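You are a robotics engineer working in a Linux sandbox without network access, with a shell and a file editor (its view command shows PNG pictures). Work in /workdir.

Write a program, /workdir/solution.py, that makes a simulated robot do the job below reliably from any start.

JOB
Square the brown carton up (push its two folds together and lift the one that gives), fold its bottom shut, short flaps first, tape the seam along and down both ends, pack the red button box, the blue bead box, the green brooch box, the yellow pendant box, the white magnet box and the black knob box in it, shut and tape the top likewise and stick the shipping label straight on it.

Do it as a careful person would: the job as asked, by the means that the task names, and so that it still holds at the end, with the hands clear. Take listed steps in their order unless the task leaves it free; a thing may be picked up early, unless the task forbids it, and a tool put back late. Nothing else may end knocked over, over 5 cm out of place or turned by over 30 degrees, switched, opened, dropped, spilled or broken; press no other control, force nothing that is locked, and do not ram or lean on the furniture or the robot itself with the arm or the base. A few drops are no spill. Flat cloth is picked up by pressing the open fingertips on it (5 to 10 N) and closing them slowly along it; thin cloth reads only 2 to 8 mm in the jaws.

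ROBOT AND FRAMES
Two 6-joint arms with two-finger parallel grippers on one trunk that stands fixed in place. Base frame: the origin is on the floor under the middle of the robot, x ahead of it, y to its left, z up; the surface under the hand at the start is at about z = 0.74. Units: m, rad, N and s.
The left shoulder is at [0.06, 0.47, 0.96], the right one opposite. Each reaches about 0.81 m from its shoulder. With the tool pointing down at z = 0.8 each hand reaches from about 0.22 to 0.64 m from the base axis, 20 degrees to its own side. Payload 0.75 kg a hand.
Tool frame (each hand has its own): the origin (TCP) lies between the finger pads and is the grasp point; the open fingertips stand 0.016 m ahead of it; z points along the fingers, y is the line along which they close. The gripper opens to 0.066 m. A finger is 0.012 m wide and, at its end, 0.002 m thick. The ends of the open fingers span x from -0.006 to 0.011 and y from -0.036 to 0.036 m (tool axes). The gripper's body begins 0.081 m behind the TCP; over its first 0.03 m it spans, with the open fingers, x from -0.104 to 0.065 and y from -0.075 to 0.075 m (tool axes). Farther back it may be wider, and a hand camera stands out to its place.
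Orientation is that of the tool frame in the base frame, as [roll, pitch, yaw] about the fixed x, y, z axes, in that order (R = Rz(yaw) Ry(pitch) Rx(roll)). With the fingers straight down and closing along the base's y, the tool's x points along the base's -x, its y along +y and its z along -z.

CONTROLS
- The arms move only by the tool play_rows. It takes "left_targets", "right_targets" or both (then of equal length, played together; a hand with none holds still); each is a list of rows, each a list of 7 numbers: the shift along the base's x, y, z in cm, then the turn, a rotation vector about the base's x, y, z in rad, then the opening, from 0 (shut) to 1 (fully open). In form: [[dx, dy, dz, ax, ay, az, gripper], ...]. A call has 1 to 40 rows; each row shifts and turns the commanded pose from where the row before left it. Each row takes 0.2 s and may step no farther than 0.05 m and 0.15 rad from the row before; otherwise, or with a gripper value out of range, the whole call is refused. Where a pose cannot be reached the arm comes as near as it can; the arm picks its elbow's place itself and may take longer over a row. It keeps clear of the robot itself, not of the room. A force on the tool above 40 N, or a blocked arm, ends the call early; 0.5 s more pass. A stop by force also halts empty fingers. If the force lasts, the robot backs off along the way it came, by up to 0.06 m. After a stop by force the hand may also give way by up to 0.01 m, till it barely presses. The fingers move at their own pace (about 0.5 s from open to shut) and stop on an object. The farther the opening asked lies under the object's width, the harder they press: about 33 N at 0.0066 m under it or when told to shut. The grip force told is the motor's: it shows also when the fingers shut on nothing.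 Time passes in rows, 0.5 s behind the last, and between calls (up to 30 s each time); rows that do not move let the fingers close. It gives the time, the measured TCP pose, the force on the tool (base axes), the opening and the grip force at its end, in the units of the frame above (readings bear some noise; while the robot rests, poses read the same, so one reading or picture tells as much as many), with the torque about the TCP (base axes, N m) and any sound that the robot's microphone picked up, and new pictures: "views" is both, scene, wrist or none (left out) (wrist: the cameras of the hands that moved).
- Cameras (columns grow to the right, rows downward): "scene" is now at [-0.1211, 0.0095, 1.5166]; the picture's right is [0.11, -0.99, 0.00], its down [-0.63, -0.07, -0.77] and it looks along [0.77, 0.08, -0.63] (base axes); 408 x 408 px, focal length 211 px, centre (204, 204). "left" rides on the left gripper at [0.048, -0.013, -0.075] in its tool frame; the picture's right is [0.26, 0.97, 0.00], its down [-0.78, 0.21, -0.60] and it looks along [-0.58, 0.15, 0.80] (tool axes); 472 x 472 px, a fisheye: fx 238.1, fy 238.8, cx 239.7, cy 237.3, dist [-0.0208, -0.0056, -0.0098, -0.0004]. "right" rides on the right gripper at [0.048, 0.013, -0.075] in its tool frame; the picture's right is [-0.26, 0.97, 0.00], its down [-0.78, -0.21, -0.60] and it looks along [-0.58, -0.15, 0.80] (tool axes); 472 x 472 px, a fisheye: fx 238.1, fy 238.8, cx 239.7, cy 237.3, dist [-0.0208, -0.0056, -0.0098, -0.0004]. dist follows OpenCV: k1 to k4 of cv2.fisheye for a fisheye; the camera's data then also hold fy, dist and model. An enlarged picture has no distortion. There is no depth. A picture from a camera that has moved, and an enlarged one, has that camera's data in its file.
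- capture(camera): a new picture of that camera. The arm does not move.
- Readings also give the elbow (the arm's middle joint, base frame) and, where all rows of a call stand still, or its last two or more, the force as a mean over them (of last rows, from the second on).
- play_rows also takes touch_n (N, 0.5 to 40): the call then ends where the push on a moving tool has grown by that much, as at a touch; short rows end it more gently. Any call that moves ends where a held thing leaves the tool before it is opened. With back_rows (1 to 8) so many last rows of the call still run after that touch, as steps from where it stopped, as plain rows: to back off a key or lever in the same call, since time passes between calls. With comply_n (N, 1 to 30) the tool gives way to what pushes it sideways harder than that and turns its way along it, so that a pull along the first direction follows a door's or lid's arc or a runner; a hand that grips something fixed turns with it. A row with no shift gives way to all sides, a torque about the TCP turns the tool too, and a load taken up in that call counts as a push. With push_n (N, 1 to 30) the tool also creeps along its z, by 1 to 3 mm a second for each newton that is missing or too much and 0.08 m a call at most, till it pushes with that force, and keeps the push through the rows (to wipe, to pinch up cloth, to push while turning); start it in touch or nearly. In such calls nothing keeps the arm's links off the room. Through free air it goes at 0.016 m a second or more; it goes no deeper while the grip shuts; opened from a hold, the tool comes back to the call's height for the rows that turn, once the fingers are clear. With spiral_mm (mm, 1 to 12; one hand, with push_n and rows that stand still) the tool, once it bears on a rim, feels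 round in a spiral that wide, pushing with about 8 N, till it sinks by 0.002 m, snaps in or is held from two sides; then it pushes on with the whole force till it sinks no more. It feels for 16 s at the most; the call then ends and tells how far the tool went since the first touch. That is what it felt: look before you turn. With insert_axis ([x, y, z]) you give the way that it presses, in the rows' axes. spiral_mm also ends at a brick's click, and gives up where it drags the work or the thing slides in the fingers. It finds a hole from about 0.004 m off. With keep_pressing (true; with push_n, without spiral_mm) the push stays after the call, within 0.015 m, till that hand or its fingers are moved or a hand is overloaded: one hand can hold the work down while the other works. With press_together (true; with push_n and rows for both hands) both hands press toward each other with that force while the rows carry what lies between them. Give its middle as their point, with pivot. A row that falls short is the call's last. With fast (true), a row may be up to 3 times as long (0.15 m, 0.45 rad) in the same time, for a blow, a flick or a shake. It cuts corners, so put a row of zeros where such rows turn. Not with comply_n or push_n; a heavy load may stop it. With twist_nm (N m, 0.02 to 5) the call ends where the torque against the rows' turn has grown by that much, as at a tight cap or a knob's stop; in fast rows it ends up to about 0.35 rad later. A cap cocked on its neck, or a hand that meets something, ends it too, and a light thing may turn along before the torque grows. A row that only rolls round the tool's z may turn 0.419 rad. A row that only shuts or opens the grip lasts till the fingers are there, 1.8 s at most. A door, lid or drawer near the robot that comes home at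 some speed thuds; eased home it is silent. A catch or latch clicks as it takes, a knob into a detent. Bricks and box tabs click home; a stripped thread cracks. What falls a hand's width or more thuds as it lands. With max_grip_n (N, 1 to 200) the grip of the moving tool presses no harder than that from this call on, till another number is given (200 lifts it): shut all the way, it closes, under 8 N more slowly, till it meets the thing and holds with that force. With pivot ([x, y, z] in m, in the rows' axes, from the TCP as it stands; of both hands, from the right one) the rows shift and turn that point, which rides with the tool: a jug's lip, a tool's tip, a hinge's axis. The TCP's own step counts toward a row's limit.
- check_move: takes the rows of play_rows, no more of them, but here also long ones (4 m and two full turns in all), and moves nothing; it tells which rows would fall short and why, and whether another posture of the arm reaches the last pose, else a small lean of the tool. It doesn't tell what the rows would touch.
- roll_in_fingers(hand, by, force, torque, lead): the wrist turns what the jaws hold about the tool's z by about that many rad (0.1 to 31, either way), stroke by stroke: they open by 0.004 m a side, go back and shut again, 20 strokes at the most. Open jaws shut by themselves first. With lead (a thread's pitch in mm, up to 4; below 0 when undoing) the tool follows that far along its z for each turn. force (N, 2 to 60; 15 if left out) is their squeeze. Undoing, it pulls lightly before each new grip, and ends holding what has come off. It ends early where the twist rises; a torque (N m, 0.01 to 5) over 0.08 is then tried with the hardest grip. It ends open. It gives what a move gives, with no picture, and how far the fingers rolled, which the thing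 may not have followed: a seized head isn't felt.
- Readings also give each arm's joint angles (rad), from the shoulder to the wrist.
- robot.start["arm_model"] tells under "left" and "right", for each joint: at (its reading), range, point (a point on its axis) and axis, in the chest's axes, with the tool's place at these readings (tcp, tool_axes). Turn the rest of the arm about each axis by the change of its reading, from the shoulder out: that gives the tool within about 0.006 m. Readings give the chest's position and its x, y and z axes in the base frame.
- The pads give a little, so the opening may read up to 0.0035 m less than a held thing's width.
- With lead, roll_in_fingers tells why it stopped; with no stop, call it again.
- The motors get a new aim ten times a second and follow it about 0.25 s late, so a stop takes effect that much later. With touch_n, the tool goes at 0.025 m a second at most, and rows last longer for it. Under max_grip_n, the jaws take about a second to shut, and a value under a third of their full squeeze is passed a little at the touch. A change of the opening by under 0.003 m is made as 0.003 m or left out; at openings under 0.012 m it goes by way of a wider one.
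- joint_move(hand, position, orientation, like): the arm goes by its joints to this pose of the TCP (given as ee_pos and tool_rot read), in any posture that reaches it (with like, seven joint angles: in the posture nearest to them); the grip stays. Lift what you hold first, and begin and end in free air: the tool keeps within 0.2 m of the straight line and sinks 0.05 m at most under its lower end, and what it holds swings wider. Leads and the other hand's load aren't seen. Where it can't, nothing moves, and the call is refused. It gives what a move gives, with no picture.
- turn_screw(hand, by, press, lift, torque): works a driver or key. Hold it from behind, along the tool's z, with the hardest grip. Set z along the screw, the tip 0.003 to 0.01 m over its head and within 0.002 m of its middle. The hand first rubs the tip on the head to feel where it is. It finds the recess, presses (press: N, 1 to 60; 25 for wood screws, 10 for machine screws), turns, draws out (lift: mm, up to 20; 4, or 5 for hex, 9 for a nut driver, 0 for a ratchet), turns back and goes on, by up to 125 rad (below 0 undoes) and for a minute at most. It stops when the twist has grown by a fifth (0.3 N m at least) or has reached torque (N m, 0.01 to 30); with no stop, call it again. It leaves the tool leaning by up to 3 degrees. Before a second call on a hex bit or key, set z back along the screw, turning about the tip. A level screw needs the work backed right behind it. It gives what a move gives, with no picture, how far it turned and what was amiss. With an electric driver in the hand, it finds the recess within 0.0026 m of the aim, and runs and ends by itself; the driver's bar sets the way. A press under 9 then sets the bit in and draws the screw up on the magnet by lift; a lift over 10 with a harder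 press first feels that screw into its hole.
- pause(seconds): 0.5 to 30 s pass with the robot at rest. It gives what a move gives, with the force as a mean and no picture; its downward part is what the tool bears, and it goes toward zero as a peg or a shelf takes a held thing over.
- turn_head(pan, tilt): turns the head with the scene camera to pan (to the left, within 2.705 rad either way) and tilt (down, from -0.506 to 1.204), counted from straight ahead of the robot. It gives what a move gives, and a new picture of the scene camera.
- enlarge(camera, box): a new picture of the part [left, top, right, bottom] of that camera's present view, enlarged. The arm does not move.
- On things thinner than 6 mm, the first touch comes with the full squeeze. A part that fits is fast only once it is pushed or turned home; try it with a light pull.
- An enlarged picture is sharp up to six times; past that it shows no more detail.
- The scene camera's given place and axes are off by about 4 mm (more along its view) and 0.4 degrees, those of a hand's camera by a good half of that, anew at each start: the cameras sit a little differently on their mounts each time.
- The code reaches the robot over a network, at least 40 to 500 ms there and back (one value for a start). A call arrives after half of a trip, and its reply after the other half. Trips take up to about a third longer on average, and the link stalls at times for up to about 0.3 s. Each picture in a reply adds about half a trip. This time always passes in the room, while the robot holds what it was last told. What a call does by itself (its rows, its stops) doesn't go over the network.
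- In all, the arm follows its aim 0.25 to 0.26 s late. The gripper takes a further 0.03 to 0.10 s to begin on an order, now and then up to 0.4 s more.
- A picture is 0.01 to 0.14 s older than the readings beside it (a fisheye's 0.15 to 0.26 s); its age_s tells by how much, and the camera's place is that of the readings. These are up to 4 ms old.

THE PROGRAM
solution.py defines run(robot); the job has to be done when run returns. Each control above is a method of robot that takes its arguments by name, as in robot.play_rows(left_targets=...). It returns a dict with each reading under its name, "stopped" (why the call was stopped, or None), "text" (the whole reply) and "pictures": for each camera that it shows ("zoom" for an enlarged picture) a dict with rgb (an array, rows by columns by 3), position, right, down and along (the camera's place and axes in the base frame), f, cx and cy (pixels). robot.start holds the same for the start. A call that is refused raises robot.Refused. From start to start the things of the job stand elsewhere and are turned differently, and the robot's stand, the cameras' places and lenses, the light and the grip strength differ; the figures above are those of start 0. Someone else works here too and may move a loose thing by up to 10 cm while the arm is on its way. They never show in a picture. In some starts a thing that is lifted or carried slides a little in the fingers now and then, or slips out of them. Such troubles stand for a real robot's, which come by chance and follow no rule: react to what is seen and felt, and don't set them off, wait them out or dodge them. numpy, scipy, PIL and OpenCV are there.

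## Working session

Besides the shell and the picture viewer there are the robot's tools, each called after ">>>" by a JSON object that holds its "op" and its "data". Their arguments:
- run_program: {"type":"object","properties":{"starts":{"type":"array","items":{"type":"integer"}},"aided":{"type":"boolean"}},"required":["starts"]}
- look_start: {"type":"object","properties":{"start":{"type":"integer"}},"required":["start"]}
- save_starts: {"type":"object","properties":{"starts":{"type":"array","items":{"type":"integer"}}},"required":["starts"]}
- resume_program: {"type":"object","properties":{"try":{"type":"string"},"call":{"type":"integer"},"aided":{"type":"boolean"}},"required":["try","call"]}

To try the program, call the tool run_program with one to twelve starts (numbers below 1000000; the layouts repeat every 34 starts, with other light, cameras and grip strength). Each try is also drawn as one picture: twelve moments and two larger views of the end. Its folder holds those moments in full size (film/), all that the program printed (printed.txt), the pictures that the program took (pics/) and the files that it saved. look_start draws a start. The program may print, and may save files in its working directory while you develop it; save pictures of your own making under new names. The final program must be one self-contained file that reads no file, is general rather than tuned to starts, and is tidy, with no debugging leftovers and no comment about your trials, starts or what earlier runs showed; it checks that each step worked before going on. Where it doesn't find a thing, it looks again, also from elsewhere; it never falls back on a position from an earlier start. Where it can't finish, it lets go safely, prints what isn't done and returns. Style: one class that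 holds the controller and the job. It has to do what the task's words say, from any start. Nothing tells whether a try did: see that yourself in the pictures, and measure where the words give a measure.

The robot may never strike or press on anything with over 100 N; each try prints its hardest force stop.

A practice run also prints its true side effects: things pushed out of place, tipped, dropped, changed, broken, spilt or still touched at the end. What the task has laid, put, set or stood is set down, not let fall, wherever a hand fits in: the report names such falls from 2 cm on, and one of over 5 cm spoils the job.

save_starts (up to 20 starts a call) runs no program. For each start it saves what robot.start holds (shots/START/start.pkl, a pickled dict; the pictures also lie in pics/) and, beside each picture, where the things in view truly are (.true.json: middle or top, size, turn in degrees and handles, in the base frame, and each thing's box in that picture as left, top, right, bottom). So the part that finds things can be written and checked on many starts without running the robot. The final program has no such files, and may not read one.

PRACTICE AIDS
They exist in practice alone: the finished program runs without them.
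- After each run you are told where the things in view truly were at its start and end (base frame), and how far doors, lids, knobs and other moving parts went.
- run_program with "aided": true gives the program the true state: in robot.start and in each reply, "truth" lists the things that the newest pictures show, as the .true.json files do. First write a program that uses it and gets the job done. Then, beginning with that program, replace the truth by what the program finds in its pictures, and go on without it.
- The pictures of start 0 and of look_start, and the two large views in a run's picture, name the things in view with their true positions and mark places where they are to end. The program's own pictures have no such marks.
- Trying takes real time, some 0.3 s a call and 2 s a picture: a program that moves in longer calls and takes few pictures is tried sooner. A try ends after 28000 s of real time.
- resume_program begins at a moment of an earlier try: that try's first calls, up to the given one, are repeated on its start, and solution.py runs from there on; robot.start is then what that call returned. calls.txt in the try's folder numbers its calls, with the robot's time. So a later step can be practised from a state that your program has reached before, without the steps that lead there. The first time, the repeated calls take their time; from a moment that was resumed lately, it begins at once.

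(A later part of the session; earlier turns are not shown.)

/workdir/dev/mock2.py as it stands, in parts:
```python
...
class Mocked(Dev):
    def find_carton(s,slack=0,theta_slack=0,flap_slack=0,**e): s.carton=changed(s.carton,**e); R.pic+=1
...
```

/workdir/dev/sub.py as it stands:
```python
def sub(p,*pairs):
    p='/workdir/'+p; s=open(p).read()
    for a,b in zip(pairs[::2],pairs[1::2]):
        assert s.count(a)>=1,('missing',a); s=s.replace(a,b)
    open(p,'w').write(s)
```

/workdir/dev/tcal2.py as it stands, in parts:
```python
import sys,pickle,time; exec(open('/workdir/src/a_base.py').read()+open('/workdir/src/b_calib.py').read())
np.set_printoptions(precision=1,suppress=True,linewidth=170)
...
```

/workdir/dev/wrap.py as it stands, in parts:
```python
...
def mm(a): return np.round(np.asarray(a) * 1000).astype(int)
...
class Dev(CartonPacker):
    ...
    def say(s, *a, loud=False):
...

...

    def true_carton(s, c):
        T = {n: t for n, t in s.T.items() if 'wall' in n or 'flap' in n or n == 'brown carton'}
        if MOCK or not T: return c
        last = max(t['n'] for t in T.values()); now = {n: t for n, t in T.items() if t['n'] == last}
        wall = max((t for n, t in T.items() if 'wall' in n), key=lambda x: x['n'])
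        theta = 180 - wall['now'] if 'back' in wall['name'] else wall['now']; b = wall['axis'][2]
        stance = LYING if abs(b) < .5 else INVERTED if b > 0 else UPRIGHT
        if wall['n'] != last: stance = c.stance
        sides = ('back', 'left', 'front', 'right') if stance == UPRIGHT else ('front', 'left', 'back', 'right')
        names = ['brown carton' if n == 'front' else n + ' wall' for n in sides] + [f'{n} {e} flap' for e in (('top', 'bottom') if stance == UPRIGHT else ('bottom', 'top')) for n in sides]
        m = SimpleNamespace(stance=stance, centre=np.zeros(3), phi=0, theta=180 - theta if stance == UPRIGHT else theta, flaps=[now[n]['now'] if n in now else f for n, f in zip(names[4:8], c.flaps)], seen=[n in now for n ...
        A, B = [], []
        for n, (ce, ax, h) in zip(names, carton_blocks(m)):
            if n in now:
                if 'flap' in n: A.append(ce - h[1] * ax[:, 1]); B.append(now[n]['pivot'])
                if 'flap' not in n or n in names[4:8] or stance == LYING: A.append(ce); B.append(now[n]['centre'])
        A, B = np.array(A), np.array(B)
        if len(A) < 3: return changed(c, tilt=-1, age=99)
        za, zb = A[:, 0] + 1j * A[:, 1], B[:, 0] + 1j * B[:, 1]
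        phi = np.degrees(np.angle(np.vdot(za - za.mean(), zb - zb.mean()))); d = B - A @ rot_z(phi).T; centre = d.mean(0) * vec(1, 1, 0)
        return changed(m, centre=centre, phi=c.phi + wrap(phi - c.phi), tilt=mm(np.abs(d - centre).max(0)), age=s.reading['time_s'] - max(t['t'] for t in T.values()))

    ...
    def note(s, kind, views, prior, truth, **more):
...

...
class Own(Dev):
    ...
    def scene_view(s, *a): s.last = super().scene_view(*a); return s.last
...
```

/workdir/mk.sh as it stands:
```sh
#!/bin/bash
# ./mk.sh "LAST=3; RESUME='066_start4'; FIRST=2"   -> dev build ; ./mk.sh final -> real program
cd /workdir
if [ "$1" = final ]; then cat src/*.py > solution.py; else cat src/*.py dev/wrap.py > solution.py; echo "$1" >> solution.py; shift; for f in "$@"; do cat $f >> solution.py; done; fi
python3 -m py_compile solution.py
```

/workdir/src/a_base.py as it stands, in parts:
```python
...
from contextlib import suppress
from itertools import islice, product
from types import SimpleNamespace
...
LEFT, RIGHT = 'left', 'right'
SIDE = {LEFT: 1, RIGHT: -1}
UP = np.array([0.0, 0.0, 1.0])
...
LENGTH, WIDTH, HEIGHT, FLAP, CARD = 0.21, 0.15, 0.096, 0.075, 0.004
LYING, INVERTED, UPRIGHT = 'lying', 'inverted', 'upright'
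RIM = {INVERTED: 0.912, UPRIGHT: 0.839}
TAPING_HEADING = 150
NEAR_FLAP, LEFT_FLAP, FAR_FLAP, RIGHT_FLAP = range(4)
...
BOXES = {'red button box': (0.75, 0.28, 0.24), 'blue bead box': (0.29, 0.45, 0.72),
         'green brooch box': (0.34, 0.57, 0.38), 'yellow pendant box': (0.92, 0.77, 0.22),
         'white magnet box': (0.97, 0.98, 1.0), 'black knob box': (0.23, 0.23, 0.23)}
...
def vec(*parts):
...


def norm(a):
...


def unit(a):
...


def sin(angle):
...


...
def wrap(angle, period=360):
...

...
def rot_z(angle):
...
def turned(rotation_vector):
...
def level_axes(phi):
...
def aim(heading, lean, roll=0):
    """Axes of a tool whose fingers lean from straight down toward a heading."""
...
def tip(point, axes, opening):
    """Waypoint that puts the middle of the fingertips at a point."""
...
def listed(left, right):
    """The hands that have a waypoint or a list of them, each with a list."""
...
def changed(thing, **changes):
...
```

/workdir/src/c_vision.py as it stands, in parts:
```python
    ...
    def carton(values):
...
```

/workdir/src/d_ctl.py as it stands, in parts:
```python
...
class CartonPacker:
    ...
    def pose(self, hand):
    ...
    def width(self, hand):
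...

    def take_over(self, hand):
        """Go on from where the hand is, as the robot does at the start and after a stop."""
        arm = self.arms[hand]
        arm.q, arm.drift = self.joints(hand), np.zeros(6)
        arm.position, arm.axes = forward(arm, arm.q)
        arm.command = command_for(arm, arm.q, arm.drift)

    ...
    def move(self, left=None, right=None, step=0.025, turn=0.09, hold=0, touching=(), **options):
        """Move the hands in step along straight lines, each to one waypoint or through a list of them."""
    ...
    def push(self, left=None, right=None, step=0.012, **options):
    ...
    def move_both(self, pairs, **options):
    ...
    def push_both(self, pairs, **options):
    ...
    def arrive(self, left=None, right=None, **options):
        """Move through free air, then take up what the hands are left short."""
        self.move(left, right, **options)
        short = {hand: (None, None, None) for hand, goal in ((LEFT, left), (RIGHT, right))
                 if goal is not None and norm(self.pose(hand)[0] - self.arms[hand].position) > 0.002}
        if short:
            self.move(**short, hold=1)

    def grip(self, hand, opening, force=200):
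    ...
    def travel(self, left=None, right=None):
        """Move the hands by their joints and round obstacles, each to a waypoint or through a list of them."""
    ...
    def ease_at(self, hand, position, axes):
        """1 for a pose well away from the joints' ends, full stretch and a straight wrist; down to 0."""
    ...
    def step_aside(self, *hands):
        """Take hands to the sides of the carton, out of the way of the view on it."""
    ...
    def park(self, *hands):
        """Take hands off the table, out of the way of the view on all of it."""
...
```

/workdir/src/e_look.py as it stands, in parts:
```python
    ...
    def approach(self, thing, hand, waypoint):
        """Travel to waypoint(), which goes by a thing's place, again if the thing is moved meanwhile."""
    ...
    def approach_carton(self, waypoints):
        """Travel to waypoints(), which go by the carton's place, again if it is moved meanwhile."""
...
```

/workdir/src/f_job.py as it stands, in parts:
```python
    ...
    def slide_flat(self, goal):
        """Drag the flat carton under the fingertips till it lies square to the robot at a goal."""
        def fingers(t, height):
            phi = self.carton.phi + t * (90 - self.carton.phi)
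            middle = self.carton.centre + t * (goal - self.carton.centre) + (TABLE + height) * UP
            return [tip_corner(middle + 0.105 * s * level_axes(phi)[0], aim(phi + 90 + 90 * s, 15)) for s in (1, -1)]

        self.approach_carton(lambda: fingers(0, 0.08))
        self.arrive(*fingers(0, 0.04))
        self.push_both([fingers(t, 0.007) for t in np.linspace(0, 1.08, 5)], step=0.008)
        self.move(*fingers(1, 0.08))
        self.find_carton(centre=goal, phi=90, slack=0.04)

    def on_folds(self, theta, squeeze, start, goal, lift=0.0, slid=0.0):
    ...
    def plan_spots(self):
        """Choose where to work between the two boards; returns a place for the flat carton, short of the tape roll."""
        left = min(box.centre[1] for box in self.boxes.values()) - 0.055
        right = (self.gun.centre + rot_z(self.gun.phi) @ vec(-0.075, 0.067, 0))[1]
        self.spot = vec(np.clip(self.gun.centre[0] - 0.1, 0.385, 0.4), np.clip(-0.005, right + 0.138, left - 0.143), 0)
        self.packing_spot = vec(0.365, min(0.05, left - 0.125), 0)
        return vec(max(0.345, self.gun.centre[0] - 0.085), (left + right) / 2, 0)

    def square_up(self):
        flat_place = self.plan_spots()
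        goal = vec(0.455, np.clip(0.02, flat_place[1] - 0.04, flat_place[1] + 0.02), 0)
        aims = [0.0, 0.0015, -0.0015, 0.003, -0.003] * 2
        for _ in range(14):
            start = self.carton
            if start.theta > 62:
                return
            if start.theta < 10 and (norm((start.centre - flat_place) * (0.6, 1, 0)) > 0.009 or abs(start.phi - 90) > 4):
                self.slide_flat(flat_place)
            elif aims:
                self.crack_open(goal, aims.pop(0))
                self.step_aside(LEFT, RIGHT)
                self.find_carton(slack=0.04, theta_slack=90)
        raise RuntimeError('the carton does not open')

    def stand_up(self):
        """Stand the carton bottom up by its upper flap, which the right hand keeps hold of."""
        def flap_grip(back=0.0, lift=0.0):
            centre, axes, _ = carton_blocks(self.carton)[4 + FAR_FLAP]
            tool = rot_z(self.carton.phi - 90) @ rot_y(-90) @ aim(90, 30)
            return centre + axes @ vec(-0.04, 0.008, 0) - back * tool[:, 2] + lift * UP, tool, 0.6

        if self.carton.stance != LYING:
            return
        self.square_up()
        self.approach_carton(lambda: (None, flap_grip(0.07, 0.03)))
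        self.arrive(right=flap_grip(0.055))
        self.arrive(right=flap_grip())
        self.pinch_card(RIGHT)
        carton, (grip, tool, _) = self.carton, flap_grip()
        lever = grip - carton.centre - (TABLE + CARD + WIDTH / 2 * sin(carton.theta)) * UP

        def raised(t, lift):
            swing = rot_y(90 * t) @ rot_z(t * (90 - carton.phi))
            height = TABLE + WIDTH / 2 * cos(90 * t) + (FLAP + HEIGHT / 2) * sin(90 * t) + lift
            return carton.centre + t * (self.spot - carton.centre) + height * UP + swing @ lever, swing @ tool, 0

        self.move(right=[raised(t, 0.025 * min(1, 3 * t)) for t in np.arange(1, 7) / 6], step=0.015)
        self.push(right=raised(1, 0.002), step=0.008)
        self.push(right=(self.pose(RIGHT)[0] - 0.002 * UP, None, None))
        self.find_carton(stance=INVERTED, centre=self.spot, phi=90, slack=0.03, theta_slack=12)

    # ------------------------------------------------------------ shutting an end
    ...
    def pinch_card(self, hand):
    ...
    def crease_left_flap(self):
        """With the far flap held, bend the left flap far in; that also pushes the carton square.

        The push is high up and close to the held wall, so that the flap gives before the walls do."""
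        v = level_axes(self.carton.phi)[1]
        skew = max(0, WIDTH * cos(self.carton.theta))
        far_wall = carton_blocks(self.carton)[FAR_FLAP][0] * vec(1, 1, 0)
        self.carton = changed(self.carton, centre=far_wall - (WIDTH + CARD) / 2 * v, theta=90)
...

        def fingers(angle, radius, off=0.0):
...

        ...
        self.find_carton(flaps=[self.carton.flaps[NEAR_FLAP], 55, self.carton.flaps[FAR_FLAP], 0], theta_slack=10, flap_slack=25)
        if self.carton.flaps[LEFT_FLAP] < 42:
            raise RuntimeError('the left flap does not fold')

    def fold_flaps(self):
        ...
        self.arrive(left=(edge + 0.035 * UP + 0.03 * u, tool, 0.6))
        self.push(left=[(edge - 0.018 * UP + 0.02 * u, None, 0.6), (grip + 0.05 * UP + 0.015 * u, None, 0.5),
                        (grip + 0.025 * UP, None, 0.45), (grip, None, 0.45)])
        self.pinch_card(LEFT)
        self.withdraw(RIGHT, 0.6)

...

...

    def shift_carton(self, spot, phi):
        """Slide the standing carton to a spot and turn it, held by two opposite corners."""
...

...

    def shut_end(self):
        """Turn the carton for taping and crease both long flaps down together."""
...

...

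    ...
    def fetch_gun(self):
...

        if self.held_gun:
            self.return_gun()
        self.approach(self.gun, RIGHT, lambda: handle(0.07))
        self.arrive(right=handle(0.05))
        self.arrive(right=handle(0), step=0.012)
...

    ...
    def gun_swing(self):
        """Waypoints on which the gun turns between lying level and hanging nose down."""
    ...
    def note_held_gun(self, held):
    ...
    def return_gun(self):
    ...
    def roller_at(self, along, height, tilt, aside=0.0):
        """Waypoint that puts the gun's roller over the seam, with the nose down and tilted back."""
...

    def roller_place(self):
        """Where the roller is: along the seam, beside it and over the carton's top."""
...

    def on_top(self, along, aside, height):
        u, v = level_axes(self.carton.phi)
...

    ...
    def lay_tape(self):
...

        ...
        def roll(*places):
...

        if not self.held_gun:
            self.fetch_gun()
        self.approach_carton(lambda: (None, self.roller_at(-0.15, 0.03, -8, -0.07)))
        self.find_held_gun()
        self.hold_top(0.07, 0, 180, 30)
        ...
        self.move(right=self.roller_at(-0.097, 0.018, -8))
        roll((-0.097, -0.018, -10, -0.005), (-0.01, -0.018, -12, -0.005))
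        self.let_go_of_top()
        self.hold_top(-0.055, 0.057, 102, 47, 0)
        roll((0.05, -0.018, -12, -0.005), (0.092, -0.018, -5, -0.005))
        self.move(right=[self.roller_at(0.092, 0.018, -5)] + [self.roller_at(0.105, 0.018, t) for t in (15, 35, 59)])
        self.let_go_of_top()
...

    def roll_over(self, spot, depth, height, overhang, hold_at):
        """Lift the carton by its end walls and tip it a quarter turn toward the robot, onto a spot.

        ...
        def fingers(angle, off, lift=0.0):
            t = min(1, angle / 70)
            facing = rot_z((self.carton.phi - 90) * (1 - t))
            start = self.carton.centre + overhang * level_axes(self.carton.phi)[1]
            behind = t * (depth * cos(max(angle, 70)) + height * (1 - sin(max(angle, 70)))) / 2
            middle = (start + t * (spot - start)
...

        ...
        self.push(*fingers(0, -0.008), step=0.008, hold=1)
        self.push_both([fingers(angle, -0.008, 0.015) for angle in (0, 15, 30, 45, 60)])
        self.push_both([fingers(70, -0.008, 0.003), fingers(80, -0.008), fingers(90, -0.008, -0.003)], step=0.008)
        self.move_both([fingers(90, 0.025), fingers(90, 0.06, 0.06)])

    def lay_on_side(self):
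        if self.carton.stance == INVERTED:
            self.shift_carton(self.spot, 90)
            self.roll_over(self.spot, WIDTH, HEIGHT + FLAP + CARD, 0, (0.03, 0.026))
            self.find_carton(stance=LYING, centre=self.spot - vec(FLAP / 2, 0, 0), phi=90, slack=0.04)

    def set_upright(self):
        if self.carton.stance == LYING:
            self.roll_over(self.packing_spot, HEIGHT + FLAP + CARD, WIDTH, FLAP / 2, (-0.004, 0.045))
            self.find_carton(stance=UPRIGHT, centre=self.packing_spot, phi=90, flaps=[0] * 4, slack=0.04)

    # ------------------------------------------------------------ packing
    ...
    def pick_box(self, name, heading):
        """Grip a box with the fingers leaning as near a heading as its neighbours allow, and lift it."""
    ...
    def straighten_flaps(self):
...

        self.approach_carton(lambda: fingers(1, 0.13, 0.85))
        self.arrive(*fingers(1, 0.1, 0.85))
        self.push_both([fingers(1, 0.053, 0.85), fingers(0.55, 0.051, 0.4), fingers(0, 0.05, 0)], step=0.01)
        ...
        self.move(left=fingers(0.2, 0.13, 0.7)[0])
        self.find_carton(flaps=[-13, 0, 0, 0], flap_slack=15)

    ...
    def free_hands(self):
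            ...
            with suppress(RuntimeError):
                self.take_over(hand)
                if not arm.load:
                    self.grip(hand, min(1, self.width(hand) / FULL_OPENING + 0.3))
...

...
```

View /workdir/v.png

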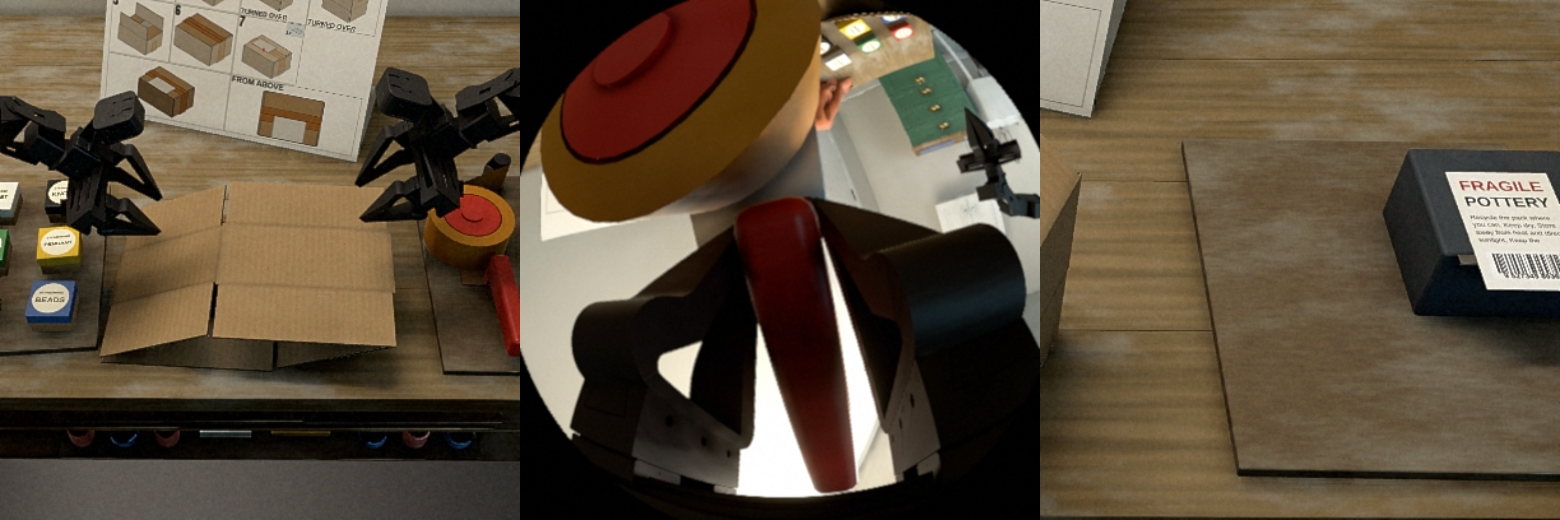

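```bash
cd /workdir && cat > dev/p1.py <<'E'
from sub import sub
F='/workdir/src/f_job.py'
sub('/workdir/src/a_base.py','TAPING_HEADING = 150','TAPING_HEADING = 148')
sub('/workdir/src/d_ctl.py','''    def take_over(self, hand):''','''    def short_by(self, hand):
        return norm(self.pose(hand)[0] - self.arms[hand].position)

    def take_over(self, hand):''',
'''        short = {hand: (None, None, None) for hand, goal in ((LEFT, left), (RIGHT, right))
                 if goal is not None and norm(self.pose(hand)[0] - self.arms[hand].position) > 0.002}
''','''        short = {hand: (None, None, None) for hand in listed(left, right) if self.short_by(hand) > 0.002}
''')
sub(F,'''        self.approach_carton(lambda: fingers(0, 0.08))
        self.arrive(*fingers(0, 0.04))
        self.push_both([fingers(t, 0.007) for t in np.linspace(0, 1.08, 5)], step=0.008)
        self.move(*fingers(1, 0.08))
        self.find_carton(centre=goal, phi=90, slack=0.04)
''','''        top = WIDTH * sin(self.carton.theta)
        self.approach_carton(lambda: fingers(0, top + 0.075))
        self.arrive(*fingers(0, top + 0.035))
        self.push_both([fingers(t, 0.007) for t in np.linspace(0, 1.08, 5)], step=0.008)
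        self.move(*fingers(1, top + 0.075))
        self.find_carton(centre=goal, phi=90, slack=0.04, theta_slack=30 * (top > 0.025))
''',
'right + 0.138','right + 0.133',
'''            if start.theta < 10 and (norm((start.centre - flat_place) * (0.6, 1, 0)) > 0.009 or abs(start.phi - 90) > 4):
''','''            astray = max(norm((start.centre - flat_place) * (0.6, 1, 0)) / 0.009, abs(start.phi - 90) / 4)
            if start.theta < 30 and astray > (1 if start.theta < 10 else 3):
''',
'''        self.move(right=[raised(t, 0.025 * min(1, 3 * t)) for t in np.arange(1, 7) / 6], step=0.015)
        self.push(right=raised(1, 0.002), step=0.008)
        self.push(right=(self.pose(RIGHT)[0] - 0.002 * UP, None, None))
        self.find_carton(stance=INVERTED, centre=self.spot, phi=90, slack=0.03, theta_slack=12)
''','''        self.carton = changed(carton, stance=INVERTED, centre=self.spot, phi=90)
        self.move(right=[raised(t, 0.025 * min(1, 3 * t)) for t in np.arange(1, 7) / 6], step=0.015)
        self.push(right=raised(1, 0.002), step=0.008)
        # A new grip lets the carton settle, in case it has slid in the fingers.
        self.grip(RIGHT, 0.3)
        self.pinch_card(RIGHT)
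        self.push(right=(self.pose(RIGHT)[0] - 0.002 * UP, None, None))
        self.find_carton(slack=0.03, theta_slack=12)
''',
'self.carton.flaps[LEFT_FLAP] < 42','self.carton.flaps[LEFT_FLAP] < 47',
'''        self.push(left=[(edge - 0.018 * UP + 0.02 * u, None, 0.6), (grip + 0.05 * UP + 0.015 * u, None, 0.5),
                        (grip + 0.025 * UP, None, 0.45), (grip, None, 0.45)])
''','''        self.push(left=[(edge - 0.018 * UP + 0.02 * u, None, 0.6), (grip + 0.05 * UP + 0.015 * u, None, 0.5)])
        if self.short_by(LEFT) > 0.012:
            raise RuntimeError('the left hand does not get over the near flap')
        self.push(left=[(grip + 0.025 * UP, None, 0.45), (grip, None, 0.45)])
''',
'''        roll((-0.097, -0.018, -10, -0.005), (-0.01, -0.018, -12, -0.005))
''','''        snug = self.width(RIGHT)
        roll((-0.097, -0.018, -10, -0.005), (-0.01, -0.018, -12, -0.005))
        # Pressed down, the gun twists and prises the jaws apart, and its roller runs ahead by as much.
        end = 0.093 - 9 * np.clip(self.width(RIGHT) - snug, 0, 0.003)
''',
'(0.092, -0.018, -5, -0.005))','(end, -0.018, -5, -0.005))',
'self.roller_at(0.092, 0.018, -5)','self.roller_at(end, 0.018, -5)',
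'''        if not self.held_gun:
            self.fetch_gun()
        self.approach_carton(lambda: (None, self.roller_at(-0.15, 0.03, -8, -0.07)))
''','''        if not (self.held_gun and self.carton_at(self.spot, TAPING_HEADING, 2)):
            self.fetch_gun()
        self.approach_carton(lambda: (None, self.roller_at(-0.15, 0.03, -8, -0.07)))
        if not self.carton_at(self.spot, TAPING_HEADING, 2):
            raise RuntimeError('the carton has left its place')
''',
'''            self.return_gun()
        self.approach(self.gun''','''            self.return_gun()
        self.shift_carton(self.spot, TAPING_HEADING, 1.5)
        self.approach(self.gun''',
'''        self.approach_carton(lambda: fingers(1, 0.13, 0.85))
''','''        self.shift_carton(self.spot if self.carton.stance == INVERTED else self.packing_spot, 90, 1.7)
        self.approach_carton(lambda: fingers(1, 0.13, 0.85))
''',
'self.find_carton(flaps=[-13, 0, 0, 0], flap_slack=15)','self.find_carton(flaps=list(self.carton.flaps * vec(0.4, 1, 0, 1)), flap_slack=15)',
'''                self.take_over(hand)
                if not arm.load:''','''                self.push(**{hand: (*self.pose(hand), None)})
                if not arm.load:''',
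'''    def roll_over(self, spot, depth, height, overhang, hold_at):''','''    def roll_over(self, spot, depth, height, overhang, hold_at, **outcome):''',
'''            facing = rot_z((self.carton.phi - 90) * (1 - t))
            start = self.carton.centre + overhang * level_axes(self.carton.phi)[1]
''','''            facing = rot_z((self.carton.phi - 90) * (1 - t))
            start = self.carton.centre + overhang * level_axes(self.carton.phi)[1]
''',
'''        self.push_both([fingers(angle, -0.008, 0.015) for angle in (0, 15, 30, 45, 60)])
        self.push_both([fingers(70, -0.008, 0.003), fingers(80, -0.008), fingers(90, -0.008, -0.003)], step=0.008)
        self.move_both([fingers(90, 0.025), fingers(90, 0.06, 0.06)])
''','''        try:
            self.push_both([fingers(angle, -0.008, 0.015) for angle in (0, 15, 30, 45, 60)])
            self.push_both([fingers(70, -0.008, 0.003), fingers(80, -0.008), fingers(90, -0.008, -0.003)], step=0.008)
            self.move_both([fingers(90, 0.025), fingers(90, 0.06, 0.06)])
        finally:
            self.carton = changed(self.carton, phi=90, **outcome)
        self.find_carton(slack=0.04)
''',
'''(0.03, 0.026))
            self.find_carton(stance=LYING, centre=self.spot - vec(FLAP / 2, 0, 0), phi=90, slack=0.04)
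''','''(0.03, 0.026),
                           stance=LYING, centre=self.spot - vec(FLAP / 2, 0, 0))
''',
'''(-0.004, 0.045))
            self.find_carton(stance=UPRIGHT, centre=self.packing_spot, phi=90, flaps=[0] * 4, slack=0.04)
''','''(-0.004, 0.045),
                           stance=UPRIGHT, centre=self.packing_spot, flaps=[0] * 4)
''')
s=open(F).read()
a=s.index('    def shift_carton('); b=s.index('    def shut_end(')
s=s[:a]+'''    def carton_at(self, spot, phi, leeway):
        return norm(self.carton.centre - spot) < 0.015 * leeway and abs(self.carton.phi - phi) < 5 * leeway

    def shift_carton(self, spot, phi, leeway=1):
        """Slide the standing carton to a spot and turn it, held by two opposite corners that are within reach."""
        def fingers(t, off, lift=0.0):
            heading = self.carton.phi + t * (phi - self.carton.phi)
            u, v = level_axes(heading)
            middle = self.carton.centre + t * (spot - self.carton.centre) + (RIM[self.carton.stance] - 0.032 + lift) * UP
            corner = (LENGTH / 2 + lift) * u + WIDTH / 2 * diagonal * v + (off - 0.033) * unit(u + diagonal * v)
            return [tip(middle + s * corner, turned(stretch * vec(-s, -1, 0)) @ aim(heading + 90 + 90 * s - 45 * diagonal, 25), 1)
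                    for s in (1, -1)]

        def within_reach(t):
            return all(self.ease_at(hand, *place[:2]) > 0.2
                       for places in (fingers(t, 0), fingers(t, 0.04, 0.04)) for hand, place in zip(SIDE, places))

        for _ in range(5):
            if self.carton_at(spot, phi, leeway):
                return
            ways = []
            for stretch, diagonal in product((0, 0.25), (1, -1)):
                ways.append((list(takewhile(within_reach, np.linspace(0, 1, 9))), stretch, diagonal))
            way, stretch, diagonal = max(ways, key=lambda entry: len(entry[0]))
            if len(way) < 2:
                break
            self.approach_carton(lambda: fingers(0, 0.04, 0.04))
            self.arrive(*fingers(0, 0.03))
            self.push_both([fingers(t, -0.004) for t in way])
            self.move_both([fingers(way[-1], 0.035), fingers(way[-1], 0.04, 0.04)])
            self.carton = changed(self.carton, centre=self.carton.centre + way[-1] * (spot - self.carton.centre),
                                  phi=self.carton.phi + way[-1] * (phi - self.carton.phi))
            self.step_aside(LEFT, RIGHT)
            self.find_carton()
        raise RuntimeError('the carton does not go to its place')

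'''+s[b:]
a=s.index('    def roller_place('); b=s.index('    def on_top(')
rp=s[a:b]; s=s[:a]+s[b:]
open(F,'w').write(s)
sub('/workdir/dev/wrap.py','    def true_carton(s, c):',rp+'    def true_carton(s, c):')
sub('/workdir/src/a_base.py','import islice, product','import islice, product, takewhile')
E
cd dev && python3 p1.py && cd .. && ./mk.sh "LAST=99" && timeout 550 python3 dev/mock2.py 19 0 2>&1 | tail -20 | cut -c1-200
```

```text
Traceback (most recent call last):
  File "/workdir/dev/p1.py", line 3, in <module>
    sub('/workdir/src/a_base.py','TAPING_HEADING = 150','TAPING_HEADING = 148')
    ~~~^^^^^^^^^^^^^^^^^^^^^^^^^^^^^^^^^^^^^^^^^^^^^^^^^^^^^^^^^^^^^^^^^^^^^^^^
  File "/workdir/dev/sub.py", line 2, in sub
    p='/workdir/'+p; s=open(p).read()
                       ~~~~^^^
FileNotFoundError: [Errno 2] No such file or directory: '/workdir//workdir/src/a_base.py'
```

```bash
cd /workdir && sed -i "s#p='/workdir/'+p;#p=p if p[0]=='/' else '/workdir/'+p;#" dev/sub.py && cd dev && python3 p1.py && cd .. && ./mk.sh "LAST=99" && timeout 550 python3 dev/mock2.py 19 0 2>&1 | tail -20 | cut -c1-200
```

```text
19 698 s 354 calls 82 pics; 0 694 s 354 calls 82 pics; 
park:868/wait_at -reach right 19:-0.596 0:-0.589 (2)
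slide_flat:1030/approach_carton -reach right 19:-0.583 (1)
settle_gun:1335/push arms 19:0.000 0:0.000 (2)
settle_gun:1336/move arms 19:0.000 0:0.000 (2)
lay_tape:1408/roll q5 right 19:0.120 0:0.145 (2)
lay_tape:1409/move q5 right 19:0.177 0:0.202 (2)
hold_top:1373/push arms 19:0.012 0:0.012 (2)
fetch_gun:1310/arrive things right 19:0.011 0:0.011 (2)
fetch_gun:1311/grip things right 19:0.011 0:0.011 (2)
lay_tape:1415/arrive -laden r 0:-0.548 19:-0.532 (2)
lay_tape:1416/roll -laden r 0:-0.544 19:-0.528 (2)
return_gun:1356/withdraw things right 19:0.006 0:0.006 (2)
lay_tape:1409/move -laden r 0:-0.534 (1)
lay_tape:1419/move -laden r 0:-0.533 (1)
```

```bash
cd /workdir && sed -i 's/TAPING_HEADING = 148/TAPING_HEADING = 149/' src/a_base.py && cat > dev/x2.py <<'E'
class Drop(Own):
    def steps(s): return [('', [s.calibrate, s.survey, s.drop_boxes, s.drop_gun])]
    def tell(s, n):
        t = s.T[n]; s.say('LAND', n[:8], mm(t['centre']), 'yaw', t['yaw'], 'tilt', t['tilt'], *([mm(np.array(t['handles'][0]) - t['centre'])] if t.get('handles') else []), 'age', s.count - t['n'])
    def drop_boxes(s):
        s.rng = np.random.default_rng(int(s.gun.centre[0] * 1e6)); s.plan_spots()
        for name in list(BOXES)[:3]:
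            try:
                s.pick_box(name, 0); p = s.arms[LEFT].position; t = s.rng.uniform(0, .8)
                s.move(left=(p + t * (vec(.4, .07, .96) - p), None, None)); s.arms[LEFT].load = []
                s.move(left=(s.arms[LEFT].position + vec(0, -.03, 0), None, 1), step=.015, hold=2)
                s.park(LEFT); s.note('fail', [s.scene_view(vec(.44, .25, .76), .3)], None, None); s.tell(name)
            except RuntimeError as e: s.say('ERR', e)
    def drop_gun(s):
        s.carton = changed(s.carton, stance=INVERTED, centre=s.spot, phi=149, theta=90, flaps=[47, 87, 47, 87])
        s.settle_gun = lambda: None
        s.fetch_gun(); del s.settle_gun; k = s.rng.integers(5)
        w = [s.gun_swing()[0], s.gun_swing()[1], s.roller_at(-0.15, 0.03, -8, -0.07), s.roller_at(-0.135, -0.06, -8), s.gun_swing()[0]][k]
        s.travel(right=w); s.move(right=(None, None, .45), hold=4); s.note_held_gun(None); s.say('DROP at', k)
        s.travel(right=(vec(.3, -.5, 1.1), aim(0, 20), 1)); s.park(RIGHT)
        s.note('fail', [s.scene_view(vec(.5, -.15, .78), .35)], None, None); s.tell('red tape gun')
        s.note('fail', [s.scene_view(np.array(s.T['red tape gun']['centre']), .2)], None, dict(s.T['red tape gun']))
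E
./mk.sh "CLASS='Drop'; TRIES=1; LIMIT=1500" dev/x2.py
```

```text
(no output)
```

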